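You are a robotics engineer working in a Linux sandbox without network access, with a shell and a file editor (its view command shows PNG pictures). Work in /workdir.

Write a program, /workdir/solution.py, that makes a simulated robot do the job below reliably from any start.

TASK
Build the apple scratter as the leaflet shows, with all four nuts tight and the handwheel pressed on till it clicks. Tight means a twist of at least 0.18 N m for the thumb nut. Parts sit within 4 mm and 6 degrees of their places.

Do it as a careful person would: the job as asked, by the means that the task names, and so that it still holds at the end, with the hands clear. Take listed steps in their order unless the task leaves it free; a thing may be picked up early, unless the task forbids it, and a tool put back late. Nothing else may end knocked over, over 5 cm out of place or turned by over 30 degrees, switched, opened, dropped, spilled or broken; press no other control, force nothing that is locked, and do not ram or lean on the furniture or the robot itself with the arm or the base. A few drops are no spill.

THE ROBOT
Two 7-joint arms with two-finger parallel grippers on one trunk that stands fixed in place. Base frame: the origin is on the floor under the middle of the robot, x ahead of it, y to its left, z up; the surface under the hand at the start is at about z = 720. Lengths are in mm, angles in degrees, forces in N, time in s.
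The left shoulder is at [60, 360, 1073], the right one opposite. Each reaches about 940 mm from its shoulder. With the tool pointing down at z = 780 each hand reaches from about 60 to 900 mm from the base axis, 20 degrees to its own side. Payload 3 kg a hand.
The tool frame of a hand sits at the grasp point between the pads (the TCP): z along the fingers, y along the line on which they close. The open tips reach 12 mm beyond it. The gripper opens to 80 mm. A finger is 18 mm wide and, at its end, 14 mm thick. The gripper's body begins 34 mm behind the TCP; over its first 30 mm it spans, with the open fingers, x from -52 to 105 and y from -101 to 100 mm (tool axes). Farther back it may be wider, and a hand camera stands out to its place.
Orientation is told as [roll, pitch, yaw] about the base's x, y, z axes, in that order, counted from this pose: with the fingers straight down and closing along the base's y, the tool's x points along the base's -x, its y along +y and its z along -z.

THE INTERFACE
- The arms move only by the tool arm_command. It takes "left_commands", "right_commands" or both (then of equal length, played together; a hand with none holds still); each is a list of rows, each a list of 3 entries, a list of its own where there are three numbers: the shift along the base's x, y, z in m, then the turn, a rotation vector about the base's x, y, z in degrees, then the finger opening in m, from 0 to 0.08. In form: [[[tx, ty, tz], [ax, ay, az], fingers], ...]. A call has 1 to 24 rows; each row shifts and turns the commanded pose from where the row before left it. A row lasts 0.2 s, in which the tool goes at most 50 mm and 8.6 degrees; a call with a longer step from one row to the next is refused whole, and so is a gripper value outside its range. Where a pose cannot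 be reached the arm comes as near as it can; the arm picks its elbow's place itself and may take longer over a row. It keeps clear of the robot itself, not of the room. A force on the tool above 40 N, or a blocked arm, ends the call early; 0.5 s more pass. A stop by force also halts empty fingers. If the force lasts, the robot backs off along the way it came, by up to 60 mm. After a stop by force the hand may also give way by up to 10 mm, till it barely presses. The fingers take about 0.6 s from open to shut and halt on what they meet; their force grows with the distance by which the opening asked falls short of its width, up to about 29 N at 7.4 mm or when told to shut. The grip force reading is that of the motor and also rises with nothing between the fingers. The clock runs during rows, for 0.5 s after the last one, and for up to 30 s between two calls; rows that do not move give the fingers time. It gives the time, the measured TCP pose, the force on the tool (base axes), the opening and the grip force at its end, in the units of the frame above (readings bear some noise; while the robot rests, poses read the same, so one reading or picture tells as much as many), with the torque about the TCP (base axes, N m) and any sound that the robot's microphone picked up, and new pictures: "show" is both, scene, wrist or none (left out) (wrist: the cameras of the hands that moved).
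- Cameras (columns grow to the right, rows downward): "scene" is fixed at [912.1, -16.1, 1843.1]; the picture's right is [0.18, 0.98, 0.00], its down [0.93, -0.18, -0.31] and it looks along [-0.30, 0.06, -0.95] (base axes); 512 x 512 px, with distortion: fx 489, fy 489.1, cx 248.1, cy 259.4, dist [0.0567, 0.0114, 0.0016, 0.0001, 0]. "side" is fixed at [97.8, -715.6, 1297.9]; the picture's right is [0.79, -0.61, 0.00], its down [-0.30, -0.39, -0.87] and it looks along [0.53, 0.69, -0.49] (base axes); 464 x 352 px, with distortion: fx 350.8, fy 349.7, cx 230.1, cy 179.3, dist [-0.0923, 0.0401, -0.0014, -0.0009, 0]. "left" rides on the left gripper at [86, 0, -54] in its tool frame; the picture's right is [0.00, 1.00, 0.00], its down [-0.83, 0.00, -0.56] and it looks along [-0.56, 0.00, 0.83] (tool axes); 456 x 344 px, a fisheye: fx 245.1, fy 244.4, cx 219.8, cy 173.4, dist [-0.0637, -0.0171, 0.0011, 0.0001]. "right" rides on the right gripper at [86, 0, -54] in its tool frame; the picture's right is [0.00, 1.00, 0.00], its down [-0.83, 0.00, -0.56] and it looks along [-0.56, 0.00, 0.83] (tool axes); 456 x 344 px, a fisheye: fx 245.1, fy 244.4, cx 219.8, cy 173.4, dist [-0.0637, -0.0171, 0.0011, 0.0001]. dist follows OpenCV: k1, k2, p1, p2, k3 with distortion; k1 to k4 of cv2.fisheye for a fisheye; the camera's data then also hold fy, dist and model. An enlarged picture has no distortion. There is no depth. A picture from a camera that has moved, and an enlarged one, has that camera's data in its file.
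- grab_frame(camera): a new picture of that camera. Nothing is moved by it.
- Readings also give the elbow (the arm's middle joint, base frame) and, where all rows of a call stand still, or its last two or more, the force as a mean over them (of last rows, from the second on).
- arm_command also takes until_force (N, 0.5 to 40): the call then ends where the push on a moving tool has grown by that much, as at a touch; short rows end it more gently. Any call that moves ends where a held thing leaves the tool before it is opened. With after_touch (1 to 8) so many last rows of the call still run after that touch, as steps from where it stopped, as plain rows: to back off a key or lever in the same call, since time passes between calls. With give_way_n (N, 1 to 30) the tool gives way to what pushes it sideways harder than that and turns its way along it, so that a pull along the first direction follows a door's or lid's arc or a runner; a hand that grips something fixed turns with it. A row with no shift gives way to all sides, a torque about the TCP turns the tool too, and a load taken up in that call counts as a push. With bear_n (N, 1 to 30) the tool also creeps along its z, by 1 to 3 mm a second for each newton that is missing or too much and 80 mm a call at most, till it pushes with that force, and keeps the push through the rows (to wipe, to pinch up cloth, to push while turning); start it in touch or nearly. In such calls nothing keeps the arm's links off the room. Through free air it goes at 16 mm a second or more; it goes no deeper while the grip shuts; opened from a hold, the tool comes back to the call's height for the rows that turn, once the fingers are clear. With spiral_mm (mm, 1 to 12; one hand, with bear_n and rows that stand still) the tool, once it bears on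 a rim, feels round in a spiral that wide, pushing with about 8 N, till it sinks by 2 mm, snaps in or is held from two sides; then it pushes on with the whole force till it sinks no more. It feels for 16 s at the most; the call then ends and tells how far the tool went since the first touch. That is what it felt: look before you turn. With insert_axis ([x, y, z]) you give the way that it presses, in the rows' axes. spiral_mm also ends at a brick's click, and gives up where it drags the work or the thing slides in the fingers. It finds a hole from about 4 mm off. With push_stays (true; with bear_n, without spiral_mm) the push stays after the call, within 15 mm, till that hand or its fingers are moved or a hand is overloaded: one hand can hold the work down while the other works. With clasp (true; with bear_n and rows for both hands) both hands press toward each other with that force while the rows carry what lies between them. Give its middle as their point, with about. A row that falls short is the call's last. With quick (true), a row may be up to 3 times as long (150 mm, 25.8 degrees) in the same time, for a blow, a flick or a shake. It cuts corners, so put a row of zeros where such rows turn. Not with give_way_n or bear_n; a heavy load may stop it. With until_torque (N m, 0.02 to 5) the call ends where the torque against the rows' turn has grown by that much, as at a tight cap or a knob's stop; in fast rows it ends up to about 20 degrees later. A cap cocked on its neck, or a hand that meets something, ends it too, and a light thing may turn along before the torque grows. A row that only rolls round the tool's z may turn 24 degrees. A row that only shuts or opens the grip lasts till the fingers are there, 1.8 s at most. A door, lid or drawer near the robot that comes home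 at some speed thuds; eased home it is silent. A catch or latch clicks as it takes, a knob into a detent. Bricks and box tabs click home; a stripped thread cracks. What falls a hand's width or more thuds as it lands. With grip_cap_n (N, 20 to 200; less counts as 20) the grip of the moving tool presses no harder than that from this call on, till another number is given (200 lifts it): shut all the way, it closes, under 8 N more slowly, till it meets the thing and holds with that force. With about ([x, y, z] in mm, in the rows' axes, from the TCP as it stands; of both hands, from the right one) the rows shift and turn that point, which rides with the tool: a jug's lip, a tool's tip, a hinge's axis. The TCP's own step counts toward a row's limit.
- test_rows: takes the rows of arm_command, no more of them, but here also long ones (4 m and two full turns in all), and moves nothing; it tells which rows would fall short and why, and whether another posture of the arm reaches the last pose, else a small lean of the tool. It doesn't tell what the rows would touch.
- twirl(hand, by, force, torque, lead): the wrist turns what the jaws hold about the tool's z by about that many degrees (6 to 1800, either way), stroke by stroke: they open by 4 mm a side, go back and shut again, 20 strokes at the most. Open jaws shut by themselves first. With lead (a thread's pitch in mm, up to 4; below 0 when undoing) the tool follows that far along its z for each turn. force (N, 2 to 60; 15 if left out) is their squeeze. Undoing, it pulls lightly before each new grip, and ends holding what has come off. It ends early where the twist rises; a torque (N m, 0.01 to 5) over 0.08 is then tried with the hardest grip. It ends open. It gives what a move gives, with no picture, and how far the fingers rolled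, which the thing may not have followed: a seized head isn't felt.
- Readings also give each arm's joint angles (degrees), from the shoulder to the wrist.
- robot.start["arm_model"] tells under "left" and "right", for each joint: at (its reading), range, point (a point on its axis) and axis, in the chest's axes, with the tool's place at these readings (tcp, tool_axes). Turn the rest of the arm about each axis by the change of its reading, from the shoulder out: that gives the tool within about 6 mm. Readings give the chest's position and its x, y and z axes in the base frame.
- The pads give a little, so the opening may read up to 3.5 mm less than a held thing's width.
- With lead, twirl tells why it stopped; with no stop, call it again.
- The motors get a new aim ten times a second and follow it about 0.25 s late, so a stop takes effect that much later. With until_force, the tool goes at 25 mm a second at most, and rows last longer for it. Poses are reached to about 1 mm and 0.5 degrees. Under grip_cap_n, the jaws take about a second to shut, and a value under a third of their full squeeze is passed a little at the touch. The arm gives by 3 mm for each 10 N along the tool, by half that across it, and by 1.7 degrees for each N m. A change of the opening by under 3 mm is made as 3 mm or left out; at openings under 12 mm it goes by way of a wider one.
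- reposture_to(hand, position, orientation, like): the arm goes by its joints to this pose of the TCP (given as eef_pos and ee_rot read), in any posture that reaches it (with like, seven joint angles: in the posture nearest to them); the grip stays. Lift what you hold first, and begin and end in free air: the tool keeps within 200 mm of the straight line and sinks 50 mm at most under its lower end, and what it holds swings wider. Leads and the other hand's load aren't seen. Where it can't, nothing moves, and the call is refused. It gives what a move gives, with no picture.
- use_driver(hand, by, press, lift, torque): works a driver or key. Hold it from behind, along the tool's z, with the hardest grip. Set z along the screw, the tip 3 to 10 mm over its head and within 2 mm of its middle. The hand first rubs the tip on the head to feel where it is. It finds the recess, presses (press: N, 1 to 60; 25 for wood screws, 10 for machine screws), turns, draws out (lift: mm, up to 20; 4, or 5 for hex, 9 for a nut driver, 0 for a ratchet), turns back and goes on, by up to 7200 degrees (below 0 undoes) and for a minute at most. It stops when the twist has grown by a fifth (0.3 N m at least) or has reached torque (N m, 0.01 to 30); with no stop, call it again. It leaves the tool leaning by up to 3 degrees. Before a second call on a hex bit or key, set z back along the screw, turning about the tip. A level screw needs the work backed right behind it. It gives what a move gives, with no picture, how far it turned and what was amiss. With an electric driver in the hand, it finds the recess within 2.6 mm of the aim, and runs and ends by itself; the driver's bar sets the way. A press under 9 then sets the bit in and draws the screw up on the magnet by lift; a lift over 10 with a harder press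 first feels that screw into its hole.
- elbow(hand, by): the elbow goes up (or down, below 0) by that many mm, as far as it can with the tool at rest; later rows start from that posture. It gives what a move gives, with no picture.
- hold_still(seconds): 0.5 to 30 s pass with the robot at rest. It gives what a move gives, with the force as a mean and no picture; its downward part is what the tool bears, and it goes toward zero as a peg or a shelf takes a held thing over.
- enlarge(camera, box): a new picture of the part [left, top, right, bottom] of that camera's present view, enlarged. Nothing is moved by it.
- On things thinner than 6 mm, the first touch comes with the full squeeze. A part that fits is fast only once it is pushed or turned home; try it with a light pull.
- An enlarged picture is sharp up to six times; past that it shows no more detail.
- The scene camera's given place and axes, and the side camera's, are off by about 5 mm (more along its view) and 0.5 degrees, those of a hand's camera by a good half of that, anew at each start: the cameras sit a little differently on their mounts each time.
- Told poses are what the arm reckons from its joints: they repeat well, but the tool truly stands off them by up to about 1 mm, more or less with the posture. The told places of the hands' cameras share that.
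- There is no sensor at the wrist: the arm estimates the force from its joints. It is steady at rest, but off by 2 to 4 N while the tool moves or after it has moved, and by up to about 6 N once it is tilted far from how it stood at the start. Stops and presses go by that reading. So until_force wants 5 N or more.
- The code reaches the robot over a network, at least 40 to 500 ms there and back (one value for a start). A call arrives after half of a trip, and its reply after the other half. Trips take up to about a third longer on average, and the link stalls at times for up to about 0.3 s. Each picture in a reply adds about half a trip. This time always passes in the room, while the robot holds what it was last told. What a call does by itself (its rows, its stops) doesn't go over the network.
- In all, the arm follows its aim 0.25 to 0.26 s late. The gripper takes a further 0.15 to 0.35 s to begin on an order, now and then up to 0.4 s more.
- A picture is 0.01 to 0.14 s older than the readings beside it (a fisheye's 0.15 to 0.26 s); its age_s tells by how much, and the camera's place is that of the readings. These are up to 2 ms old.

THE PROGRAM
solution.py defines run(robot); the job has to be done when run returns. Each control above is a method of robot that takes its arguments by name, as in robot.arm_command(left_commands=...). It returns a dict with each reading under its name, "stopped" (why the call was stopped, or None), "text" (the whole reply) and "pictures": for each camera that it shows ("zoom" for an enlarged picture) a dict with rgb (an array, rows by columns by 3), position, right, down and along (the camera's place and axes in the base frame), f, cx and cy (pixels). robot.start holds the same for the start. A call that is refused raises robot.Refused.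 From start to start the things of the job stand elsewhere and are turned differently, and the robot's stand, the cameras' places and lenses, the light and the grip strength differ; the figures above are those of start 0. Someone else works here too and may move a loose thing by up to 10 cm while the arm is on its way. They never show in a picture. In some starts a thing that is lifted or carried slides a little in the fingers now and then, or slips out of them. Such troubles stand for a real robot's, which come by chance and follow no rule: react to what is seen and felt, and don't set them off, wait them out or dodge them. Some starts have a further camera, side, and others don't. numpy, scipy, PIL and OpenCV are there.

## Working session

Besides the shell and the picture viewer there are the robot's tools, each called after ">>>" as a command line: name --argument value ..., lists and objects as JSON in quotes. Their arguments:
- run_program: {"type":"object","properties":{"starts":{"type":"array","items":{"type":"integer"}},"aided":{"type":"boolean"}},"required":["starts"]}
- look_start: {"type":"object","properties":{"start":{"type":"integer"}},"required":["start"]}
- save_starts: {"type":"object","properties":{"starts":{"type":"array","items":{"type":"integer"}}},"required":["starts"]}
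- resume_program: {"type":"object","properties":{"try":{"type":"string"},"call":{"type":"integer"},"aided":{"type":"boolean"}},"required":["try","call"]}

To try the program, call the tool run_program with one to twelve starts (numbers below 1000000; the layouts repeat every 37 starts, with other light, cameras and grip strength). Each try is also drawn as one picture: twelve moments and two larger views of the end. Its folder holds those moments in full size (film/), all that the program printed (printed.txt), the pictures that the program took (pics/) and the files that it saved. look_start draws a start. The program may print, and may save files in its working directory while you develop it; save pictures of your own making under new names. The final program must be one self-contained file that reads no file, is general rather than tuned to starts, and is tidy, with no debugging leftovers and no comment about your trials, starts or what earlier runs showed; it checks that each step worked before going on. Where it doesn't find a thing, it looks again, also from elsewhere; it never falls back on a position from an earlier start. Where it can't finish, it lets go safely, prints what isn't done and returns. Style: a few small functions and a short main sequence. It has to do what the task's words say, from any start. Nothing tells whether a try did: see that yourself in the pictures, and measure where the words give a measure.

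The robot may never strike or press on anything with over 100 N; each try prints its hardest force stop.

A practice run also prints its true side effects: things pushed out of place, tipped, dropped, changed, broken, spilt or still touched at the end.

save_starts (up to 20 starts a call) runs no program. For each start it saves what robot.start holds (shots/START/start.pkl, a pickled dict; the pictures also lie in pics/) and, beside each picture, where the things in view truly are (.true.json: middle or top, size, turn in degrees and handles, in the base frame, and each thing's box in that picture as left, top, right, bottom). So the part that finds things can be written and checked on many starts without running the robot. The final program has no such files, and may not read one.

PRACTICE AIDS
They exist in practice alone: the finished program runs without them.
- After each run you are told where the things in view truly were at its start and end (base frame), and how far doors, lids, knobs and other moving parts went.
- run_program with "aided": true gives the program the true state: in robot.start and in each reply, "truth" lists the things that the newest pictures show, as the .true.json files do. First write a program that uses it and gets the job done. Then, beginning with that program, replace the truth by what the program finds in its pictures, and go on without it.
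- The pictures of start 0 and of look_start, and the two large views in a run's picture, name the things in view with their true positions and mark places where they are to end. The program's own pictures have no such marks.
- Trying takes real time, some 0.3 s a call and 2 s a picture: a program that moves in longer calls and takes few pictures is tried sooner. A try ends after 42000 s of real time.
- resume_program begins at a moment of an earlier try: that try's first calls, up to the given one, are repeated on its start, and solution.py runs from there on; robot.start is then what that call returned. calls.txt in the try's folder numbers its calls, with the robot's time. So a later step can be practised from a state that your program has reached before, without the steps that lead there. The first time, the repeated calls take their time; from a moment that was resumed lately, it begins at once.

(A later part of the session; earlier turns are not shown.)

```bash
cd /workdir && cat dev/a_geo.py dev/b_shape.py dev/c_parts.py
```

```text
"""Builds the apple scratter of the leaflet. Lengths are in mm, angles in degrees, poses are 4 x 4 matrices."""
import collections
import contextlib
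import functools
import itertools

import cv2
import numpy as np
from scipy.ndimage import grey_closing, maximum_filter1d
from scipy.spatial import ConvexHull, cKDTree
from scipy.spatial.transform import Rotation

TABLE = 720.0
HANDS = ('left', 'right')
EX, EY, EZ = np.eye(3)


class Trouble(Exception):
    """A step did not work."""


# ---------------------------------------------------------------- poses

def pose(x=0, y=0, z=0, roll=0, pitch=0, yaw=0):
    m = np.eye(4)
    m[:3, :3] = Rotation.from_euler('xyz', [roll, pitch, yaw], degrees=True).as_matrix()
    m[:3, 3] = x, y, z
    return m


def inv(m):
    return np.linalg.inv(m)


def carry(m, points):
    return np.asarray(points, float) @ m[:3, :3].T + m[:3, 3]


def unit(v):
    return v / np.sqrt((v * v).sum(-1, keepdims=True) + 1e-24)


def cross(a, b):
    return np.array([a[1] * b[2] - a[2] * b[1], a[2] * b[0] - a[0] * b[2], a[0] * b[1] - a[1] * b[0]])


def angle(a, b, axis):
    """The turn about the axis from one direction to the other."""
    return np.degrees(np.arctan2(cross(a, b) @ axis, a @ b))


def nudge(step):
    """The pose that shifts by step[:3] and turns by the rotation vector step[3:]."""
    m = pose(*step[:3])
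    m[:3, :3] = Rotation.from_rotvec(step[3:], degrees=True).as_matrix()
    return m


def as_step(m):
    return np.r_[m[:3, 3], Rotation.from_matrix(m[:3, :3]).as_rotvec(degrees=True)]


def heading(m):
    return np.degrees(np.arctan2(m[1, 0], m[0, 0]))


def tilt(m):
    return np.degrees(np.arccos(np.clip(m[2, 2], -1, 1)))


def raised(m, height):
    return pose(z=height) @ m


def thinned(points, spacing=14):
    return points[np.unique((points / spacing).round(), axis=0, return_index=True)[1]]


DOWN = pose(pitch=180)
MOUNT = pose(86.3, 0, -54.5, pitch=-34.23) @ pose(yaw=90)


# ---------------------------------------------------------------- shapes

class Shape:
    """Convex solids, and rows of edge points: place, direction, the normals of both faces, radius of the rounding."""

    def __init__(self, bevel=0.6, spacing=3.0):
        self.bevel, self.spacing = bevel, spacing
        self.hulls, self.rows, self.marks = [], [], []

    def along(self, a, b):
        n = max(1, round(np.linalg.norm(b - a) / self.spacing))
        return a + np.outer((np.arange(n) + 0.5) / n, b - a)

    @staticmethod
    def edge(points, direction, face_a, face_b, radius):
        columns = [np.broadcast_to(v, points.shape) for v in (points, direction, face_a, face_b)]
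        return np.column_stack(columns + [np.full(len(points), radius)])

    def solid(self, corners, edges=True):
        hull = ConvexHull(corners)
        self.hulls.append(hull)
        for i, j in itertools.combinations(range(len(hull.simplices)), 2) if edges else ():
            ends = np.intersect1d(hull.simplices[i], hull.simplices[j])
            a, b = hull.equations[[i, j], :3]
            if len(ends) == 2 and a @ b < 0.9:
                p, q = hull.points[ends]
                self.rows.append(self.edge(self.along(p, q), unit(q - p), a, b, self.bevel))
        return self

    def box(self, x, y, z, mirror='', edges=True):
        corners = np.array(list(itertools.product(x, y, z)), float)
        for sx, sy in itertools.product((1, -1)[:1 + ('x' in mirror)], (1, -1)[:1 + ('y' in mirror)]):
            self.solid(corners * [sx, sy, 1], edges)
        return self

    def ring(self, centre, axis, radius, side=1):
        """The rim of a round face that looks along axis; with side -1, of a hole in such a face."""
        u = unit(np.cross(axis, EY + 0.3 * EX))
        a = np.linspace(0, 2 * np.pi, max(24, round(2 * np.pi * radius / self.spacing)), endpoint=False)
        out = np.outer(np.cos(a), u) + np.outer(np.sin(a), np.cross(axis, u))
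        return self.edge(centre + radius * out, np.cross(axis, out), axis, side * out, self.bevel)

    def rod(self, a, b, radius):
        a, b = np.array(a, float), np.array(b, float)
        axis = unit(b - a)
        rim = self.ring(a, -axis, radius)
        corners = rim[np.linspace(0, len(rim), 12, endpoint=False).astype(int), :3]
        self.solid(np.vstack([corners, corners + b - a]), edges=False)
        self.rows += [rim, self.ring(b, axis, radius)]
        self.marks += [self.edge(self.along(a, b), side * axis, 0, 0, radius) for side in (1, -1)]
        return self

    def turned(self, profile):
        """The round edges of a (radius, z) profile that runs up the outside and back down the inside."""
        profile = np.array(profile, float)
        normals = unit(np.diff(profile, axis=0)) @ [[0, -1], [1, 0]]
        for (radius, z), a, b in zip(profile[1:], normals, normals[1:]):
            rim = self.ring(z * EZ, EZ, radius)
            out = rim[:, 9:12]
            self.marks.append(self.edge(rim[:, :3], rim[:, 3:6], a[0] * out + a[1] * EZ, b[0] * out + b[1] * EZ, 0))
        return self

    def holes(self, places, z, radius):
        self.marks += [self.ring(np.array([x, y, z]), EZ, radius, -1) for x, y in places]
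        return self

    def done(self):
        """Drops the edge points that lie buried or on a seam, and turns those in a nook outward."""
        planes = [np.unique(h.equations.round(5), axis=0) for h in self.hulls]
        most = max(map(len, planes))
        self.planes = np.array([np.vstack([p] + [p[:1]] * (most - len(p))) for p in planes], np.float32)
        self.corners = np.vstack([h.points for h in self.hulls])
        self.cover = ConvexHull(self.corners).equations
        self.centre = (self.corners.min(0) + self.corners.max(0)) / 2
        self.size = np.linalg.norm(self.corners - self.centre, axis=1).max()
        rows = np.vstack(self.rows + [np.zeros((0, 13))])
        p, a, b = rows[:, :3], rows[:, 6:9], rows[:, 9:12]
        over_a, over_b, over_both = (self.distance(p + 0.4 * d) < 0 for d in (a - b, b - a, a + b))
        nook = over_both & (over_a ^ over_b)
        a[nook & over_a] *= -1
        b[nook & over_b] *= -1
        rows[nook, 12] = 0
        self.rows = np.vstack([rows[nook | ~(over_a | over_b | over_both)]] + self.marks)
        return self

    def skin(self):
        """Points on the outer faces, on a lattice that includes the solids' edges."""
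        spacing, found = max(5, self.size / 20), []
        for hull in self.hulls:
            for face in np.unique(hull.equations.round(4), axis=0):
                corners = hull.points[np.abs(hull.points @ face[:3] + face[3]) < 0.05]
                u = unit(corners[1] - corners[0])
                axes = np.array([u, np.cross(face[:3], u)])
                flat = (corners - corners[0]) @ axes.T
                lines = [np.linspace(a, b, 2 + int((b - a) / spacing)) for a, b in zip(flat.min(0), flat.max(0))]
                points = np.vstack([corners, corners[0] + np.array(list(itertools.product(*lines))) @ axes])
                points = points[(points @ hull.equations[:, :3].T + hull.equations[:, 3]).max(1) < 0.05]
                found.append(points[self.distance(points + 0.3 * face[:3]) > 0.1])
        found = np.vstack(found)
        return found[np.unique((found / 3).round(), axis=0, return_index=True)[1]]

    def levels(self, points):
        return self.planes[..., :3] @ np.float32(points).T + self.planes[..., 3:]

    def distance(self, points):
        """How far the points lie outside the shape, at least; below zero inside it."""
        return self.levels(points).max(1).min(0)

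    def blocks(self, points, eye):
        """Which of the lines from the points to the eye pass through the shape."""
        way = eye - points
        t = np.clip(((self.centre - points) * way).sum(1) / (way * way).sum(1), 0, 1)
        near = np.linalg.norm(points + t[:, None] * way - self.centre, axis=1) < self.size
        rate = self.planes[..., :3] @ np.float32(way[near]).T + 1e-6
        t = -self.levels(points[near]) / rate
        near[near] = (np.where(rate < 0, t, 0).max(1).clip(0) < np.where(rate > 0, t, 1).min(1).clip(None, 1)).any(0)
        return near


# ---------------------------------------------------------------- the parts (origin: middle of the underside)

RODS = [(x, y) for x in (60, -60) for y in (80, -80)]
ROD_TOP = 161.0


def base_shape():
    s = Shape(0.8, 4).box((-82, 82), (-105, 105), (2, 15))
    s.box((44, 82), (-105, 105), (15, 20), 'x').box((-44, 44), (64, 105), (15, 20), 'y')
    s.bevel, s.spacing = 1.0, 2.5
    for x, y in RODS:
        s.rod((x, y, 20), (x, y, ROD_TOP), 3.95)
    return s.done()


def dish_shape():
    s = Shape(1.0).box((-41, 41), (-61, 61), (0, 3), edges=False)
    s.box((40, 42.5), (-56, 56), (3, 30), 'x', edges=False).box((-36, 36), (60, 62.5), (3, 30), 'y', edges=False)
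    for sign, (out, along, half, length) in itertools.product((1, -1), ((EX, EY, 42.5, 54), (EY, EX, 62.5, 34))):
        for inset, z, side, up in ((0, 30, 1, 1), (2.8, 30, -1, 1), (1.2, 0, 1, -1)):
            middle = sign * (half - inset) * out + z * EZ
            line = s.along(middle - length * along, middle + length * along)
            s.marks.append(s.edge(line, along, up * EZ, side * sign * out, 1.0))
    return s.done()


def cheek_shape():
    s = Shape().box((-10, 10), (-95, 95), (0, 41.5)).box((-10, 10), (-33.5, 33.5), (41.5, 78.5))
    s.box((-10, 10), (13, 33.5), (78.5, 100), 'y').box((-5.5, 10), (33.5, 42.5), (41.5, 100), 'y')
    return s.box((-10, 10), (42.5, 95), (41.5, 100), 'y').holes([(0, 80), (0, -80)], 100, 4.5).done()


def bush_shape():
    s = Shape(0.8, 1.2).box((-10.5, 10.5), (-12.2, 12.2), (4.5, 14)).box((-10.5, 10.5), (5.5, 12.2), (14, 26), 'y')
    return s.box((10.5, 13), (-16, 16), (0, 14), 'x').box((10.5, 13), (5.5, 16), (14, 26), 'xy').done()


def board_shape():
    return Shape(0.6, 2.5).box((-53.5, 53.5), (-4, 4), (0, 59)).box((-48.5, 48.5), (-4, 4), (59, 80)).done()


def drum_shape():
    """The origin lies on the axle, in the middle of the barrel."""
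    s = Shape(0.6, 2.5)
    for a, b, radius in ((-78, -46, 4.9), (-46, 46, 27), (46, 80.5, 4.9), (80.5, 89.5, 9), (89.5, 110, 4.9)):
        s.rod((a, 0, 0), (b, 0, 0), radius)
    return s.done()


def rail_shape():
    return Shape(0.7).box((-10, 10), (-95, 95), (0, 22)).holes([(0, 80), (0, -80)], 22, 4.5).done()


def hopper_shape():
    s = Shape(0.6, 4).box((-71, 71), (-95, 95), (0, 8)).holes(RODS, 8, 4.7)
    levels = ((45, 36.5, 8), (63.5, 38.2, 62))
    for side in (1, -1):
        s.solid([(end * x, side * (y - wall), z) for end in (1, -1) for wall in (0, 5.2) for x, y, z in levels])
        s.solid([(side * (x - wall), end * (y - 5.2), z) for end in (1, -1) for wall in (0, 5.2) for x, y, z in levels])
    return s.done()


def nut_shape():
    return Shape(0.3, 1.5).rod((0, 0, 0), (0, 0, 9), 9.4).rod((0, 0, 9), (0, 0, 22), 13.2).holes([(0, 0)], 22, 4.2).done()


def wheel_shape():
    s = Shape(1.5, 2).rod((0, 0, 0), (0, 0, 26.8), 13).rod((49.5, 0, 30), (49.5, 0, 51), 8)
    s.rows.clear()
    s.turned([(13, 0), (13, 26.8), (11.8, 28), (5.4, 28), (5.4, 0)])
    s.turned([(55, 0), (58, 3), (58, 9), (55, 12), (48, 12), (48, 0), (55, 0)])
    for a in range(0, 360, 72):
        s.solid(carry(pose(yaw=a), list(itertools.product((13, 47.5), (-3.7, 3.7), (2, 10)))))
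    for a in range(0, 360, 24):
        s.solid([carry(pose(yaw=a + k), (r, 0, z)) for k in (0, 24) for r in (49.3, 55) for z in (0, 12)], edges=False)
    return s.done()


def leaflet_shape():
    """The leaning sheet and the room under it; the origin lies in the middle of its foot."""
    s = Shape(0.5, 8).box((0, 16), (-211, 211), (0, 4), edges=False)
    s.solid([(x, y, z) for y in (-211, 211) for x, z in ((0, 4), (160, 4), (160, 243))], edges=False)
    slope = unit(np.array([160.0, 0, 240]))
    face, (a, b) = np.cross(slope, EY), np.array([(0, -211, 4.5), (0, 211, 4.5)])
    s.marks.append(s.edge(s.along(a, b), EY, face, -slope, 0.5))
    s.marks += [s.edge(s.along(foot, foot + 270 * slope), slope, face, out, 0.5) for foot, out in ((a, -EY), (b, EY))]
    return s.done()


SHAPES = dict(base=base_shape(), dish=dish_shape(), cheek=cheek_shape(), bush=bush_shape(), board=board_shape(),
              drum=drum_shape(), rail=rail_shape(), hopper=hopper_shape(), nut=nut_shape(), wheel=wheel_shape(),
              leaflet=leaflet_shape(),
              rack=Shape().box((-70, 70), (-15, 15), (-8, 14)).done(),
              cradle=Shape().box((-75, 75), (-31, 31), (-38, -28)).box((49, 69), (-22, 22), (-28, 7), 'x').done())


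def lowered(shape, where):
    """The pose shifted so that the shape rests on the level zero, with its middle over the origin."""
    return pose(*-carry(where, shape.centre)[:2], -carry(where, shape.corners)[:, 2].min()) @ where


def lying(kind, *angles):
    return lowered(SHAPES[kind], pose(0, 0, 0, *angles))


def settled(shape, where):
    """The pose in which the shape comes to rest when it is let go a little tilted."""
    up = max([*where[:3, :3].T, *-where[:3, :3].T], key=lambda axis: axis[2])
    level = nudge(np.r_[0, 0, 0, unit(cross(up, EZ)) * np.degrees(np.arccos(min(1, up[2])))]) @ where
    return pose(*carry(where, shape.centre)[:2], carry(where, shape.corners)[:, 2].min()) @ lowered(shape, level)


def hand_shapes(grow):
    """A finger, from its pad outward, and the gripper's body with the camera; grown by so much all round."""
    finger = Shape().box((-9 - grow, 9 + grow), (-grow, 13.5 + grow), (-10, 12 + grow / 3), edges=False)
    finger.solid([(x, y, z) for x in (-11 - grow, 11 + grow)
                  for z, inner, outer in ((-10, 8, 14), (-26, 9, 25), (-36, 9, 25))
                  for y in (inner - grow, outer + grow)], edges=False)
    body = Shape().solid([(side * (x + grow), y, z) for side in (1, -1) for y in (-101, 101)
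                          for x, z in ((18, -34.5 + grow), (24, -60), (31, -135))], edges=False)
    if not grow:
        body.box((-55, 0), (-16, 16), (-135, -48), edges=False).box((0, 80), (-7, 7), (-135, -75), edges=False)
        body.box((73, 110), (-13, 13), (-135, -50), edges=False)
    return finger.done(), body.done()


HAND, HAND_OUTLINE = hand_shapes(0), hand_shapes(3)


@functools.lru_cache(64)
def gripper(gap, shapes=HAND):
    finger, body = shapes
    return [(finger, pose(y=gap / 2)), (finger, pose(y=-gap / 2, yaw=180)), (body, np.eye(4))]
```

```bash
cd /workdir && cat dev/d_edge.py dev/e_find.py
```

```text
# ---------------------------------------------------------------- fitting shapes to pictures

class Item:
    """Shapes fixed in one frame whose pose is fitted; spread tells how far its six freedoms may go from the guess."""

    def __init__(self, members, where, spread):
        self.members, self.pose, self.guess = members, where.copy(), where.copy()
        self.spread = np.array(spread, float)
        self.match = self.seen = 0.0

    @property
    def bodies(self):
        return [(shape, self.pose @ at) for shape, at in self.members]

    @property
    def where(self):
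        return self.bodies[0][1]


def single(kind, where, spread):
    """One part, in a level frame at its middle."""
    frame = pose(*carry(where, SHAPES[kind].centre))
    return Item([(SHAPES[kind], inv(frame) @ where)], frame, spread)


class View:
    """A picture with its lens, and the camera's pose corrected by the mount's error."""

    def __init__(self, picture, mount_error=None, gap=None):
        self.lens = {k: v for k, v in picture.items() if k != 'rgb'}
        self.rgb = cv2.GaussianBlur(np.float32(picture['rgb']), (0, 0), 0.7)
        self.told = np.eye(4)
        self.told[:3] = np.column_stack([picture[k] for k in ('right', 'down', 'along', 'position')])
        self.told[:3, :3] = Rotation.from_matrix(self.told[:3, :3]).as_matrix()
        self.mount_error = mount_error or Item([], np.eye(4), np.zeros(6))
        self.tool, self.shares = self.told @ inv(MOUNT), None
        self.own = [] if gap is None else [(shape, self.tool @ at) for shape, at in gripper(gap, HAND_OUTLINE)]

    @property
    def pose(self):
        return self.told @ self.mount_error.pose

    def project(self, points):
        x, y, z = np.moveaxis(carry(inv(self.pose), points), -1, 0)
        lens, z_ahead = self.lens, np.maximum(z, 1e-3)
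        if lens.get('model') == 'fisheye':
            r = np.hypot(x, y) + 1e-9
            angle = np.minimum(np.arctan2(r, z), 1.4)
            bent = angle * np.polyval(np.r_[lens['dist'][::-1], 1], angle ** 2)
            a, b = bent * x / r, bent * y / r
        else:
            a, b = np.clip(x / z_ahead, -3, 3), np.clip(y / z_ahead, -3, 3)
            if 'dist' in lens:
                k1, k2, p1, p2, k3 = lens['dist']
                r2 = a * a + b * b
                g = 1 + r2 * (k1 + r2 * (k2 + r2 * k3))
                a, b = a * g + 2 * p1 * a * b + p2 * (r2 + 2 * a * a), b * g + p1 * (r2 + 2 * b * b) + 2 * p2 * a * b
        return np.float32(np.stack([lens['f'] * a + lens['cx'], lens.get('fy', lens['f']) * b + lens['cy']], -1))

    def shows(self, points, margin=3):
        pixels = self.project(points)
        inside = ((pixels > margin) & (pixels < np.array(self.rgb.shape[1::-1]) - 1 - margin)).all(-1)
        ahead = unit(points - self.pose[:3, 3]) @ self.pose[:3, 2]
        return inside & (ahead > 0.55)

    def clear(self, points, bodies):
        """Which points are in the picture with none of the bodies in front of them."""
        good = self.shows(points)
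        for shape, where in self.own + list(bodies):
            back = inv(where)
            good[good] = ~shape.blocks(carry(back, points[good]), carry(back, self.pose[:3, 3]))
        return good

    def sample(self, points, image=None):
        """The picture's values at a two-dimensional array of points."""
        pixels = self.project(points)
        return cv2.remap(self.rgb if image is None else image, pixels[..., 0], pixels[..., 1], cv2.INTER_LINEAR,
                         borderMode=cv2.BORDER_REPLICATE)


def outline(view, shape, where, bodies):
    """The shape's edge points that the view shows, their directions and the directions across them."""
    rows = shape.rows
    p, t, a, b, radius = rows[:, :3], rows[:, 3:6], rows[:, 6:9], rows[:, 9:12], rows[:, 12:]
    sight = unit(carry(inv(where), view.pose[:3, 3]) - p)
    across = np.cross(t, sight)
    steep = np.linalg.norm(across, axis=1) > 0.25
    across = unit(across) * np.where((across * (a + b)).sum(1) < 0, -1, 1)[:, None]
    facing = np.sort([(a * sight).sum(1), (b * sight).sum(1)], axis=0)
    crease = facing[0] > 0
    out = np.where(crease[:, None], unit(a + b), across)
    p = p + radius * (out - a - b)
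    keep = steep & ((facing[1] > 0.05) & ~(crease & (facing[0] < 0.12)) | ~a.any(1))
    keep[keep] = view.clear(carry(where, (p + (0.25 + 0.6 * radius * a.any(1)[:, None]) * out)[keep]), bodies)
    turn = where[:3, :3].T
    return carry(where, p[keep]), t[keep] @ turn, across[keep] @ turn


class Edges:
    """The edges that a picture shows across each point of an item's outline, within reach."""

    def __init__(self, view, item, bodies, reach):
        self.view, self.item = view, item
        self.points, along, self.across = map(np.vstack, zip(*(outline(view, *b, bodies) for b in item.bodies)))
        self.count = len(self.points)
        if not self.count:
            return
        self.pixel = np.median(np.linalg.norm(self.points - view.pose[:3, 3], axis=1)) / view.lens['f']
        self.pixel = max(self.pixel, 0.2)
        self.step = 0.6 * self.pixel
        half = int(reach / self.step) + 6
        self.offsets = np.arange(-half, half + 1) * self.step
        line = self.points[:, None] + self.offsets[:, None] * self.across[:, None]
        colour = sum(view.sample(line + k * self.pixel * along[:, None]) for k in (-1.5, 0, 1.5)) / 3
        slope = cv2.Sobel(cv2.GaussianBlur(colour, (7, 1), 1.0), cv2.CV_32F, 1, 0, ksize=1)
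        slope = np.sqrt((slope ** 2).sum(2) + 3 * slope.var(2) * 3)
        left, mid, right = slope[:, :-2], slope[:, 1:-1], slope[:, 2:]
        contrast = (mid / (cv2.blur(colour.mean(2), (9, 1))[:, 1:-1] + 30)) ** 2
        self.strength = np.where((mid > left) & (mid >= right), contrast / (contrast + 0.05 ** 2), 0)
        self.strength[:, :2] = self.strength[:, -2:] = 0
        shift = 0.5 * (right - left) / np.maximum(2 * mid - left - right, 1e-6)
        self.places = self.offsets[1:-1] + shift.clip(-0.5, 0.5) * self.step

    def rates(self, frame):
        """How fast each point moves across its edge as the given frame is nudged."""
        p, m = carry(inv(frame), self.points), self.across @ frame[:3, :3]
        return np.c_[m, np.radians(np.cross(p, m))]

    def nearest(self, offsets, width):
        """For each point the best edge near the given offset, and how good it is."""
        worth = self.strength * np.exp(-0.5 * ((self.places - offsets[:, None]) / width) ** 2)
        index = np.arange(self.count), worth.argmax(1)
        return self.places[index], worth[index]

    def agreement(self, steps, width):
        """How well the outline would lie on edges after each of these steps of the item."""
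        reach = int(2.5 * width / self.step) + 1
        soft = np.max([np.roll(self.strength, k, 1) * np.exp(-0.5 * (k * self.step / width) ** 2)
                       for k in range(-reach, reach + 1)], axis=0)
        soft -= soft.mean(1, keepdims=True)
        soft[:, [0, -1]] = 0
        some = np.arange(0, self.count, 1 + self.count // 250)
        index = np.float32(self.rates(self.item.pose)[some] / self.step) @ np.float32(steps.T) + soft.shape[1] / 2
        index = index.astype(np.int32).clip(0, soft.shape[1] - 1)
        return np.take_along_axis(soft[some], index, 1).mean(0) * self.count


def gather(views, items, others, reach):
    bodies = [b for item in items for b in item.bodies] + list(others)
    found = (Edges(view, item, bodies, reach) for view in views for item in items)
    return [e for e in found if e.count]


def search(views, item, others, ranges, grain=0.7):
    """Moves the item to the best pose within ranges (mm and degrees): on a grid, or at random if all six are open."""
    arm = np.r_[1, 1, 1, [np.radians(max(shape.size for shape, _ in item.members))] * 3]
    axes = [np.linspace(-r, r, 1 + 2 * int(np.ceil(r * k / grain))) for r, k in zip(ranges, arm)]
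    steps = (np.random.default_rng(0).triangular(-1, 0, 1, (20000, 6)) * ranges if ranges.all()
             else np.stack(np.meshgrid(*axes), -1).reshape(-1, 6))
    sets = gather(views, [item], others, np.linalg.norm(ranges * arm) + 1)
    if sets:
        score = sum(e.agreement(steps, max(0.7 * grain, e.pixel)) for e in sets)
        item.pose = item.pose @ nudge(steps[score.argmax()])


def refine(views, items, others=(), mounts=(), rounds=(1.0, 0.5)):
    """Fits the items' poses, and the given mounts' errors, so that the outlines lie on the pictures' edges."""
    unknown = list(items) + list(mounts)
    sets = []
    for width in rounds:
        sets = gather(views, items, others, 3 * width + 0.5)
        rates = [np.hstack([e.rates(u.pose) if u is e.item else
                            -e.rates(e.view.pose) if u is e.view.mount_error else np.zeros((e.count, 6))
                            for u in unknown]) for e in sets]
        firm = np.concatenate([1 / (u.spread + 1e-3) ** 2 for u in unknown])
        home = np.concatenate([as_step(inv(u.pose) @ u.guess) for u in unknown])
        step = np.zeros(len(firm))
        for narrow in (1, 1, 0.8, 0.7, 0.6, 0.6):
            matrix, vector = np.diag(firm), firm * home
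            for e, rate in zip(sets, rates):
                place, worth = e.nearest(rate @ step, max(width * narrow, 0.9 * e.pixel))
                weighted = rate.T * worth / (0.5 + 1.5 * e.pixel) ** 2
                matrix, vector = matrix + weighted @ rate, vector + weighted @ place
            step = np.linalg.solve(matrix, vector)
        for u, part in zip(unknown, step.reshape(-1, 6)):
            u.pose = u.pose @ nudge(part)
    for item in items:
        worth = [e.nearest(rate @ step, max(0.4, e.pixel))[1] for e, rate in zip(sets, rates) if e.item is item]
        item.seen = sum(map(len, worth)) / sum(len(shape.rows) for shape, _ in item.members)
        item.match = np.concatenate(worth).mean() if worth else 0.0


# ---------------------------------------------------------------- finding things

# A colour is told against the table's, in logarithms: brightness, redness, yellowness; and how far each may stray.
COLOURS = dict(table=((0.05, 0, -0.015), (0.28, 0.016, 0.035)), walnut=((-0.68, 0.155, -0.01), (0.22, 0.03, 0.09)),
               white=((0.22, -0.015, -0.18), (0.3, 0.02, 0.045)), oak=((-0.4, 0.11, 0.22), (0.25, 0.035, 0.11)),
               bronze=((-0.74, -0.06, 0.66), (0.35, 0.08, 0.22)), lime=((0.1, -0.08, 0.11), (0.2, 0.02, 0.055)),
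               beech=((0.1, 0.02, 0.1), (0.22, 0.018, 0.045)), green=((-0.55, -0.42, 0.03), (0.28, 0.09, 0.04)),
               black=((-1.1, 0.015, -0.14), (0.25, 0.03, 0.08)), red=((-0.73, 0.65, -0.08), (0.25, 0.15, 0.1)))

# rest: the pose on the table; level: the height of the slice that is sought; period: the turn after which that
# slice looks the same; turns: those that only the edges tell apart.
Look = collections.namedtuple('Look', 'colour rest level period turns')
LOOKS = dict(base=Look('walnut', pose(), 14, 180, [0]), leaflet=Look('white', pose(), 3, 1, [0]),
             hopper=Look('green', pose(), 7, 180, [0]), cheek=Look('oak', pose(), 98, 180, [0, 180]),
             dish=Look('white', pose(), 2, 180, [0]), board=Look('lime', pose(z=8), 86, 180, [0]),
             drum=Look('beech', pose(z=38), 44, 180, [*range(-36, 37, 9), *range(144, 217, 9)]),
             rail=Look('green', pose(), 20, 180, [0]), wheel=Look('red', pose(), 7, 72, range(0, 360, 72)),
             bush=Look('bronze', pose(), 12, 1, range(0, 180, 15)), nut=Look('black', pose(), 20, 1, [0]))
# The turns of the other poses in which a part may come to rest.
FALLEN = dict(cheek=[(-90, -90), (-90, 90), (90,), (-90,)], board=[(0,), (90,), (0, 90)], drum=[(0,)],
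              rail=[(-90, -90), (90,)], bush=[(0, -90), (90, 0, -90), (180, 0, -90)], nut=[(0, -90), (0, 180)])
CELL = 3.0
BENCH = np.stack(np.meshgrid(np.arange(200, 1120, CELL), np.arange(-720, 720, CELL), indexing='ij'), -1)
IN_REACH = (np.hypot(BENCH[..., 0] - 60, np.abs(BENCH[..., 1]) - 360) < 925) | (BENCH[..., 0] < 980) & (abs(BENCH[..., 1]) < 360)
STANDS = dict(board='rack', drum='cradle')
FLAT = (3, 3, 0.3, 0, 0, 3)
SURE = 0.45
Guess = collections.namedtuple('Guess', 'score place look')


class Part:
    def __init__(self, kind, where):
        self.kind, self.pose, self.shape = kind, where, SHAPES[kind]

    @property
    def body(self):
        return self.shape, self.pose


def on_bench(places, height):
    return np.dstack([places, np.full(places.shape[:2], TABLE + height)])


def colour_shares(view, wide):
    """For each colour, a picture of how likely each pixel is to have it; a wide view tells the table's colour."""
    ground = on_bench(BENCH[30:200:4, 60:-60:4], 0)
    table = np.median(wide.sample(ground)[wide.shows(ground)], axis=0)
    logs = np.log(view.rgb + 6) - np.log(table + 6)
    tones = logs @ np.float32([[1 / 3, 1, 0], [1 / 3, -1.5, 1], [1 / 3, 0.5, -1]])
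    odds = {name: (1 + (((tones - np.float32(mean)) / np.float32(stray)) ** 2).sum(2) / 8) ** -5 / np.prod(stray)
            for name, (mean, stray) in COLOURS.items()}
    return {name: np.float32(value / (sum(odds.values()) + 0.5)) for name, value in odds.items()}


def trust(view, points):
    """How good a look the view has at the points: best from close by and from straight above."""
    way = view.pose[:3, 3] - points
    return view.shows(points) * unit(way)[..., 2].clip(0) ** 4 / np.linalg.norm(way, axis=-1)


def colour_map(views, colour, height):
    """How surely each place of the bench has the colour at that height, in all views together."""
    points = on_bench(BENCH, height)
    total, weights = np.zeros(BENCH.shape[:2]), np.full(BENCH.shape[:2], 2e-5)
    for view in views:
        if view.shares is None:
            view.shares = colour_shares(view, view)
        free = np.ones(view.rgb.shape[:2], np.float32)
        for shape, where in view.own[:2]:
            cv2.fillConvexPoly(free, cv2.convexHull(np.int32(view.project(carry(where, shape.corners)))), 0)
        share, free = np.moveaxis(view.sample(points, np.dstack([view.shares[colour], free])), -1, 0)
        weight = free * trust(view, points)
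        total, weights = total + weight * share, weights + weight
    return np.float32(total / weights)


def all_looks(kind):
    """How the part looks when upright, and in each of its other rests."""
    shape, upright = SHAPES[kind], LOOKS[kind]
    period, turns = (1, range(0, 360, 20)) if shape.size < 30 else (180, upright.turns if kind == 'drum' else [0, 180])
    rests = [lying(kind, *angles) for angles in FALLEN.get(kind, ())]
    return [upright] + [Look(upright.colour, rest, 0.7 * carry(rest, shape.corners)[:, 2].max(), period, turns) for rest in rests]


def candidates(kind, look, views, known, support=0, region=True):
    """The places where the slice of such a part fits the colours, best first; the part may stand on a support."""
    shape, seen = SHAPES[kind], colour_map(views, look.colour, support + look.level)
    half = np.linalg.norm(carry(look.rest, shape.corners)[:, :2], axis=1).max() // CELL + 5
    line = np.arange(-half, half + 1) * CELL
    patch = np.stack(np.meshgrid(line, line, look.level, indexing='ij'), -1).reshape(-1, 3)
    yaws, scores = np.arange(0, look.period, min(5, 400 / shape.size)), []
    for yaw in yaws:
        gap = shape.distance(carry(inv(pose(yaw=yaw) @ look.rest), patch)).reshape(len(line), -1)
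        inside, around = gap < 0, (gap > 2) & (gap < 11)
        stencil = np.float32(inside / inside.sum() - 0.8 * around / around.sum())
        scores.append(cv2.filter2D(seen, -1, stencil, borderType=cv2.BORDER_CONSTANT))
    best, turns = np.max(scores, 0) * (IN_REACH & region), yaws[np.argmax(scores, 0)]
    while best.max() > 0.12:
        index = np.unravel_index(best.argmax(), best.shape)
        place = pose(*BENCH[index], TABLE + support, yaw=turns[index])
        if not any(overlap(Part(kind, place @ look.rest), other) for other in known):
            yield Guess(best[index], place, look)
        best[np.linalg.norm(BENCH - BENCH[index], axis=-1) < max(20, 0.25 * shape.size)] = 0


def overlap(part, other):
    """Whether the part would lie within the other; it may lie in a stand, and between the rods of the base."""
    core = part.shape.centre + 0.5 * (part.shape.corners - part.shape.centre)
    points = carry(inv(other.pose) @ part.pose, np.vstack([core, part.shape.centre]))
    if other.kind == 'base':
        return (other.shape.distance(points) < 0).mean() > 0.15
    inside = (points @ other.shape.cover[:, :3].T + other.shape.cover[:, 3]).max(1) < 0
    return inside.mean() > 0.15 and STANDS.get(part.kind) != other.kind


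def fit_turned(views, kind, guess, others, height=0):
    """Fits the part in each turn that the colours leave open, and returns the fit that lies best on the edges."""
    ranges = np.array([7, 7, height, 0, 0, min(8, 500 / SHAPES[kind].size) * (guess.look.period * len(guess.look.turns) > 1)])
    items = [single(kind, guess.place @ pose(yaw=turn) @ guess.look.rest, (3, 3, 0.3 + height / 3, 0, 0, 3))
             for turn in guess.look.turns]
    for item in items:
        search(views, item, others, ranges, 1.0 + height / 16)
        item.guess = item.pose
        refine(views, [item], others, rounds=(1.5, 1.0, 0.6))
    return max(items, key=lambda item: item.match)


def find(kind, count, views, known):
    """Up to so many upright parts of the kind, other than the known things."""
    found, others = [], [part.body for part in known]
    guesses = list(itertools.islice(candidates(kind, LOOKS[kind], views, known), count + 2))
    for guess in guesses[:count] + [guess for guess in guesses[count:] if guess.score > 0.75 * guesses[count - 1].score]:
        middle = carry(guess.place @ guess.look.rest, [SHAPES[kind].centre])
        nearest = sorted(views, key=lambda view: -(trust(view, middle) * (0.2 + view.clear(middle, others)))[0])[:4]
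        item = fit_turned(nearest, kind, guess, others)
        found.append((guess.score * item.match, Part(kind, item.where)))
    parts = []
    for worth, part in sorted(found, key=lambda entry: -entry[0]):
        if worth > 0.1 and not any(overlap(part, other) for other in parts):
            parts.append(part)
    return parts[:count]


def within_colour(kind, middle, views, others):
    """A pose in any turn that keeps the part within its colour in all the views, bred from random ones."""
    shape, rng = SHAPES[kind], np.random.default_rng(0)
    line = np.linspace(-1, 1, 64) * (1.4 * shape.size + 15)
    grid = middle + np.stack(np.meshgrid(line, line, line, indexing='ij'), -1).reshape(64, -1, 3)
    seen = np.array([view.clear(grid.reshape(-1, 3), others).reshape(64, -1) for view in views])
    shares = np.array([view.sample(grid, view.shares[LOOKS[kind].colour]) for view in views])
    solid = np.where(seen, shares, 0.6).prod(0) * seen.any(0) - (grid[..., 2] < TABLE - 3)
    solid = np.pad(solid.reshape(64, 64, 64)[1:-1, 1:-1, 1:-1], 1)
    points, odds = thinned(shape.skin, shape.size / 5) - shape.centre, solid.clip(0).ravel() ** 2 + 1e-12
    places, turns = rng.choice(grid.reshape(-1, 3), 4000, p=odds / odds.sum()), Rotation.random(4000, rng)
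    for spread in np.geomspace(0.25, 0.02, 16):
        at = (places[:, None] + points @ turns.inv().as_matrix() - middle - line[0]) / (line[1] - line[0])
        kept = np.tile(np.argsort(-solid[tuple(at.round().astype(int).clip(0, 63).T)].mean(0))[:200], 8)
        noise = np.vstack([np.zeros((200, 6)), rng.normal(0, spread, (1400, 6))])
        places, turns = places[kept] + 0.6 * shape.size * noise[:, :3], Rotation.from_rotvec(noise[:, 3:]) * turns[kept]
    return nudge(np.r_[places[0], turns[0].as_rotvec(degrees=True)]) @ pose(*-shape.centre)


def look_alikes(kind):
    """The turns of the part after which it fills much the same room."""
    shape, extent = SHAPES[kind], np.ptp(SHAPES[kind].corners, axis=0)
    if kind == 'wheel':
        return [pose(yaw=yaw) for yaw in LOOKS[kind].turns]
    return [nudge(np.r_[shape.centre, turn.as_rotvec(degrees=True)]) @ pose(*-shape.centre)
            for turn in Rotation.create_group('O') if np.allclose(np.abs(turn.apply(extent)), extent, atol=8)]


def fit_tumbled(views, kind, middle, others):
    """Fits of a part that may lie or lean in any way."""
    rough, shape = within_colour(kind, middle, views, others), SHAPES[kind]
    for turn in look_alikes(kind):
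        item = single(kind, rough @ turn, (5, 5, 5, 8, 8, 8))
        for reach in (20, 12, 6):
            search(views, item, others, reach * np.repeat([1, min(2, 50 / shape.size)], 3), reach / 5)
        item.guess = item.pose
        refine(views, [item], others, rounds=(2, 1.5, 1, 0.6))
        if carry(item.where, shape.corners)[:, 2].min() > TABLE - 4:
            yield item
```

```bash
cd /workdir && cat dev/f_arm.py dev/h_route.py dev/j_main.py
```

```text
# ---------------------------------------------------------------- the arms

Posture = collections.namedtuple('Posture', 'wrist elbow inward joints')


def split(tool):
    """A tool pose as its place, its lean from straight down (a level rotation vector) and its yaw."""
    axis = cross(-EZ, tool[:3, 2])
    lean = unit(axis) * np.degrees(np.arccos(np.clip(-tool[2, 2], -1, 1)))
    return np.r_[tool[:3, 3], lean[:2], heading(inv(nudge(np.r_[0, 0, 0, lean])) @ tool @ DOWN)]


def join(v):
    return nudge(np.r_[v[:5], 0]) @ pose(yaw=v[5]) @ DOWN


class Link:
    """The robot and its latest readings."""

    def __init__(self, robot):
        self.robot, self.readings, self.sounds = robot, dict(robot.start), ''

    def call(self, name, **arguments):
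        reply = getattr(self.robot, name)(**arguments)
        self.readings.update(reply)
        self.sounds += str(reply.get('heard') or '')
        return reply


class Arm:
    def __init__(self, link, name):
        self.link, self.name = link, name
        self.side = 1 if name == 'left' else -1
        model = link.robot.start['arm_model'][name]
        self.shoulder = np.add(model['point'][0], link.robot.start['chest position'])
        self.lens = link.robot.start['pictures'][name]
        self.mount_error = Item([], np.eye(4), (3, 3, 3, 0.4, 0.4, 0.4))
        self.opening, self.shifts, self.failed = 80.0, [], []
        self.load, self.way = None, EZ

    def read(self, what):
        return self.link.readings[f'{self.name}_{what}']

    @property
    def tool(self):
        return pose(*self.read('eef_pos'), *self.read('ee_rot')) @ DOWN

    def posture(self, tool):
        """Where the wrist and the elbow would be with the elbow up, and the joint angles for that."""
        axis = tool[:3, 2]
        hub = tool[:3, 3] - 207 * axis
        forearm, across = unit(hub - self.shoulder - 200 * EZ), unit(cross(EZ, hub - self.shoulder))
        for _ in range(4):
            back, plain = forearm @ axis * axis - forearm, cross(across, axis)
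            back = unit((-back if back @ plain < 0 and forearm @ axis > 0.9 else back) + 0.01 * plain)
            wrist = hub + 88 * back
            span, way = np.linalg.norm(wrist - self.shoulder), unit(wrist - self.shoulder)
            out, across = min(327, (span ** 2 + 327 ** 2 - 393 ** 2) / (2 * span)), unit(cross(EZ, way))
            elbow = self.shoulder + out * way + np.sqrt(max(0, 327 ** 2 - out ** 2)) * cross(way, across)
            forearm = unit(wrist - elbow + 0.214 * cross(across, wrist - elbow))
        hinge, upper = cross(axis, back), angle(EZ, elbow - self.shoulder, across) - 14.6
        return Posture(wrist, elbow, -self.side * hinge, np.array([
            -self.side * self.bearing(wrist), upper, 0, angle(EZ, forearm, across) % 360 - upper,
            -self.side * angle(across, hinge, forearm), angle(forearm, axis, hinge),
            (self.side * angle(tool[:3, 0], back, axis) + 225) % 360 - 225]))

    def bearing(self, point):
        return np.degrees(np.arctan2(*(point[:2] - self.shoulder[:2])[::-1]))

    def over(self, tool, height):
        """The pose raised to at least that height, and shifted where the wrist would be too near or too far."""
        tool = raised(tool, max(0, height - tool[2, 3]))
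        *out, up = self.posture(tool).wrist - self.shoulder
        radius = np.linalg.norm(out)
        return pose(*(np.clip(radius, 270, np.sqrt(712 ** 2 - up ** 2)) / radius - 1) * np.array(out)) @ tool

    def straighten(self):
        """Brings the elbow back over the arm, as it drifts aside on the way. The hand swings, so a long way is gone aloft."""
        for _ in range(3):
            if abs(self.read('joint angles')[2]) < 8:
                return
            if np.abs(self.posture(self.tool).joints - self.read('joint angles')).max() > 36:
                self.must_go(self.over(self.tool, 1040), within=np.inf, pace=30, rest=0)
            with contextlib.suppress(self.link.robot.Refused):
                self.link.call('reposture_to', hand=self.name, position=self.read('eef_pos'),
                               orientation=self.read('ee_rot'), like=self.posture(self.tool).joints.tolist())

    def wound(self, tool):
        """The tool's pose split up, with the yaw counted within the last joint's range."""
        v = split(tool)
        near = self.bearing(v) + self.side * self.posture(tool).joints[6]
        v[5] = near + (v[5] - near + 180) % 360 - 180
        return v

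    def path(self, start, goal, pace=40.0, via=None, upright=False):
        """Steps from one pose to the other; the tool turns evenly. It may go round by a place, and be upright there."""
        a, b = self.wound(start), self.wound(goal)
        corner = (a + b) / 2
        corner[:2] = corner[:2] if via is None else via
        first, second = (np.linalg.norm(end[:3] - corner[:3]) + 3 * upright * np.hypot(*end[3:5]) + 1e-6 for end in (a, b))
        share = first / (first + second)
        corner[3:] = (a[3:] + share * (b - a)[3:]) * [not upright, not upright, 1]
        turn = np.hypot(*(a - corner)[3:5]) + np.hypot(*(b - corner)[3:5]) + abs(b[5] - a[5])
        n = int(np.ceil(max((first + second) / pace, turn / 8, 1) - 1e-3))
        shares = np.arange(1, n + 1) / n if n < 3 else np.r_[(np.arange(n) + 0.5) / n, 1]
        return [join(v) for v in np.transpose([np.interp(shares, (0, share, 1), ends) for ends in zip(a, corner, b)])]

    def rows(self, poses):
        poses = [self.tool] + list(poses)
        return [[((b[:3, 3] - a[:3, 3]) / 1000).tolist(), as_step(b @ inv(a))[3:].tolist(), self.opening / 1000]
                for a, b in zip(poses, poses[1:])]

    def send(self, poses, **options):
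        """Runs through the poses; tells why the arm stopped early, if it did."""
        rows = self.rows(poses)
        for first in range(0, len(rows), 24):
            reply = self.link.call('arm_command', **{self.name + '_commands': rows[first:first + 24]}, **options)
            if reply['stopped']:
                return reply['stopped']
        return None

    def go(self, *goals, pace=40.0, rest=1, **options):
        poses = [self.tool]
        for goal in goals:
            poses += self.path(poses[-1], goal, pace)
        return self.send(poses[1:] + poses[-1:] * rest, **options)

    def off(self, goal):
        return np.abs(as_step(inv(goal) @ self.tool)).max()

    def must_go(self, *goals, within=4, **options):
        for route in (goals, goals[-1:]):
            stopped = self.go(*route, **options)
            if stopped:
                raise Trouble(f'the {self.name} hand was stopped: {stopped}')
            if self.off(goals[-1]) < within:
                return
        raise Trouble(f'the {self.name} hand falls short')

    def reaches(self, *goals):
        reply = self.link.call('test_rows', **{self.name + '_commands': self.rows(goals)})
        return 'every row is in reach' in reply['text']

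    def settle(self, goal, within=0.35, tries=4):
        """Brings the tool to the goal closely; a fading shake frees the joints from their friction."""
        for _ in range(tries):
            error = as_step(inv(goal) @ self.tool)
            if np.abs(error[:3]).max() < within and np.abs(error[3:]).max() < 0.6 * within:
                return
            shake = [goal @ nudge(k * np.array([1.2, 1.2, 0, 0.4, 0.4, 0.7])) for k in (1, -0.75, 0.5, -0.3, 0.15, 0, 0)]
            if self.send(self.path(self.tool, goal, 10) + shake):
                break
        if self.off(goal) > 1.5:
            raise Trouble(f'the {self.name} hand falls short')

    def fingers(self, opening, **options):
        self.opening = opening
        self.send([self.tool] * 3, **options)
        return self.read('finger_gap')

    def view(self, picture):
        """The told places of camera and tool differ by a steady shift, which is taken off the camera's."""
        self.shifts.append(View(picture).tool[:3, 3] - self.tool[:3, 3])
        place = picture['position'] - np.median(self.shifts, axis=0)
        return View({**picture, 'position': place}, self.mount_error, self.read('finger_gap'))

    def look(self, points=None):
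        """A picture of the hand's camera; enlarged around the points, if they leave room for that."""
        if points is None:
            return self.view(self.link.call('grab_frame', camera=self.name)['pictures'][self.name])
        camera = self.tool @ MOUNT
        wide = View({**self.lens, **dict(zip(('right', 'down', 'along', 'position'), camera[:3].T))}, self.mount_error)
        pixels, size = wide.project(points), np.array(wide.rgb.shape[1::-1])
        low, high = pixels.min(0).clip(0, size), pixels.max(0).clip(0, size)
        half = max((high - low).max() / 2 + 6, 38)
        if half > size[1] / 2:
            return self.look()
        middle = np.clip((low + high) / 2, half, size - half)
        box = np.r_[middle - half, middle + half].astype(int).tolist()
        return self.view(self.link.call('enlarge', camera=self.name, box=box)['pictures']['zoom'])


# ---------------------------------------------------------------- ways across the bench

def cells(points):
    return tuple(((points[:, :2] - BENCH[0, 0]) / CELL).round().astype(int).clip(0, np.array(BENCH.shape[:2]) - 1).T)


def relief(points, reach, floor):
    """For each place of the bench, the height of the highest point within reach of it."""
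    heights = np.full(BENCH.shape[:2], floor, np.float32)
    np.maximum.at(heights, cells(points), points[:, 2])
    return cv2.dilate(heights, cv2.getStructuringElement(cv2.MORPH_ELLIPSE, (2 * round(reach / CELL) + 1,) * 2))


class Router:
    """Finds ways on which a load stays low, and over bare table where it can, so that a slip does little harm."""

    def __init__(self, arm, bench):
        points, load = cloud(bench.things()), arm.load
        self.arm, self.pace = arm, 20 if load else 40
        self.near, self.far = (relief(points, reach, TABLE + (0 if load else 100)) for reach in (24, 80))
        self.load = thinned(carry(load.grip, load.shape.skin)) if load else np.zeros((1, 3))
        self.bulk = np.vstack([self.load] + [thinned(carry(at, shape.skin)) for shape, at in gripper(80)])

    def least_height(self, tool):
        """The height of the tool at which the load, the hand and the arm pass over everything."""
        bulk = carry(tool, self.bulk)
        axes = np.vstack([np.linspace(a, b, 4) for a, b, _ in limbs(tool, self.arm.posture(tool))])
        return tool[2, 3] + max((self.near[cells(bulk)] + 24 - bulk[:, 2]).max(), (self.far[cells(axes)] + 75 - axes[:, 2]).max())

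    def route(self, start, goal, via=None, upright=False):
        """The risk of the way by that place, and its poses. Joints that would have to race count as a risk too."""
        line = self.arm.path(start, goal, self.pace, via, upright)
        poses = [start] + [self.arm.over(tool, 0) for tool in line[:-1]] + [goal]
        heights = maximum_filter1d([self.least_height(tool) for tool in poses], 3, mode='nearest')
        if not self.arm.load:
            heights = np.maximum(heights, np.linspace(start[2, 3], goal[2, 3], len(poses)))
        heights = grey_closing(np.r_[start[2, 3], heights, goal[2, 3]], 7, mode='nearest')
        heights[1], heights[-2] = heights[:2].max(), heights[-2:].max()
        poses = [raised(tool, height - tool[2, 3]) for tool, height in zip(poses, heights[1:])]
        loads = [carry(tool, self.load) for tool in poses]
        risks = [40 + load[:, 2].min() - TABLE + 4 * min(120, self.near[cells(load)].max() - TABLE) for load in loads]
        risks = np.add(risks, [2 * tilt(tool @ self.arm.load.grip) if self.arm.load else 0 for tool in poses])
        steps = np.abs(np.diff(heights)) / self.pace
        joints = np.array([self.arm.posture(tool).joints for tool in poses])
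        racing = (np.abs(np.diff(joints, axis=0)).max(1) - 15).clip(0).sum()
        return risks @ (1 + (steps[:-1] + steps[1:]) / 2) + 200 * racing, poses

    def best(self, start, goal):
        a, b = start[:2, 3], goal[:2, 3]
        leaning = max(start[2, 2], goal[2, 2]) > -0.9
        vias = [via for via in VIAS if (self.arm.load or leaning) and self.arm.side * via[1] > -200
                and np.linalg.norm(via - self.arm.shoulder[:2]) < 780
                and np.linalg.norm(via - a) + np.linalg.norm(via - b) < np.linalg.norm(a - b) + 260]
        routes = (self.route(start, goal, via, upright) for via in [None] + vias for upright in {False, leaning})
        return min(routes, key=lambda option: option[0])[1]


VIAS = np.array(list(itertools.product(range(330, 800, 65), range(-520, 521, 65))), float)


def travel(arm, bench, goal):
    """Takes the hand to the goal, which it comes down to from above."""
    router = Router(arm, bench)
    poses = router.best(arm.tool, goal)
    for first in range(0, len(poses), 12):
        arm.must_go(*poses[first:first + 12], within=60, pace=router.pace, rest=0)
        arm.straighten()
    arm.must_go(poses[-1], goal, pace=router.pace, rest=3)


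# ---------------------------------------------------------------- the job

def carry_out(arms, bench, move):
    arm, kind = alone(arms, move.arm), move.part.kind
    if move.hold is None:
        return drag(bench, move)
    if kind == 'hopper' and move.seat is not None:  # once in the hand it will hide the scratter
        travel(arm, bench, raised(move.goal, 60) @ move.hold.pose)
        size_up(arm, bench)
    pick(bench, move)
    if move.seat is None:
        return lay_down(arm, bench, move.goal)
    insert(arm, bench, move.seat)
    if kind == 'nut':
        start_nut(arm, bench, move.seat)
    elif kind == 'wheel':
        press_wheel(arms, arm, bench)
        leave(arm)
    else:
        leave(arm)
        confirm(arm, bench, kind, move.seat)
    bench.built.append((kind, move.seat))


def build(arms, bench):
    for _ in range(3 * len(STEPS)):
        if bench.thread is not None:
            tighten(arms, bench)
        elif len(bench.built) < len(STEPS):
            carry_out(arms, bench, next_move(arms, bench))


def put_back(arm, bench):
    """Puts what the hand still holds back where it came from, or else down where it is."""
    try:
        check_grip(arm)
        withdraw(arm, 0)
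        lay_down(arm, bench, arm.load.home)
    finally:
        if arm.load:
            arm.go(raised(arm.tool, TABLE - arm.tool[2, 3]), pace=5, until_force=8)
            release(arm)


def clear_hands(arms, bench):
    for arm in sorted(arms, key=lambda arm: arm.load is not None):
        with contextlib.suppress(Trouble, arm.link.robot.Refused):
            if arm.load:
                put_back(arm, bench)
        with contextlib.suppress(Trouble, arm.link.robot.Refused):
            park(arm)


def run(robot):
    link, bench = Link(robot), None
    arms, done, stalls = [Arm(link, name) for name in HANDS], 0, 0
    while done < len(STEPS) and stalls < 7:
        try:
            if bench:
                survey(arms, bench, stalls)
            bench = bench or first_survey(arms)
            build(arms, bench)
        except (Trouble, robot.Refused) as trouble:
            print('Trouble:', trouble)
        clear_hands(arms, bench)
        stalls += 1
        if bench and bench.thread is not None:
            bench.built.pop()
            bench.thread = None
        if bench and len(bench.built) > done:
            done, stalls = len(bench.built), 0
    print('Not done: ' + ', '.join(STEPS[done:]) if STEPS[done:] else 'The scratter is built.')
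```

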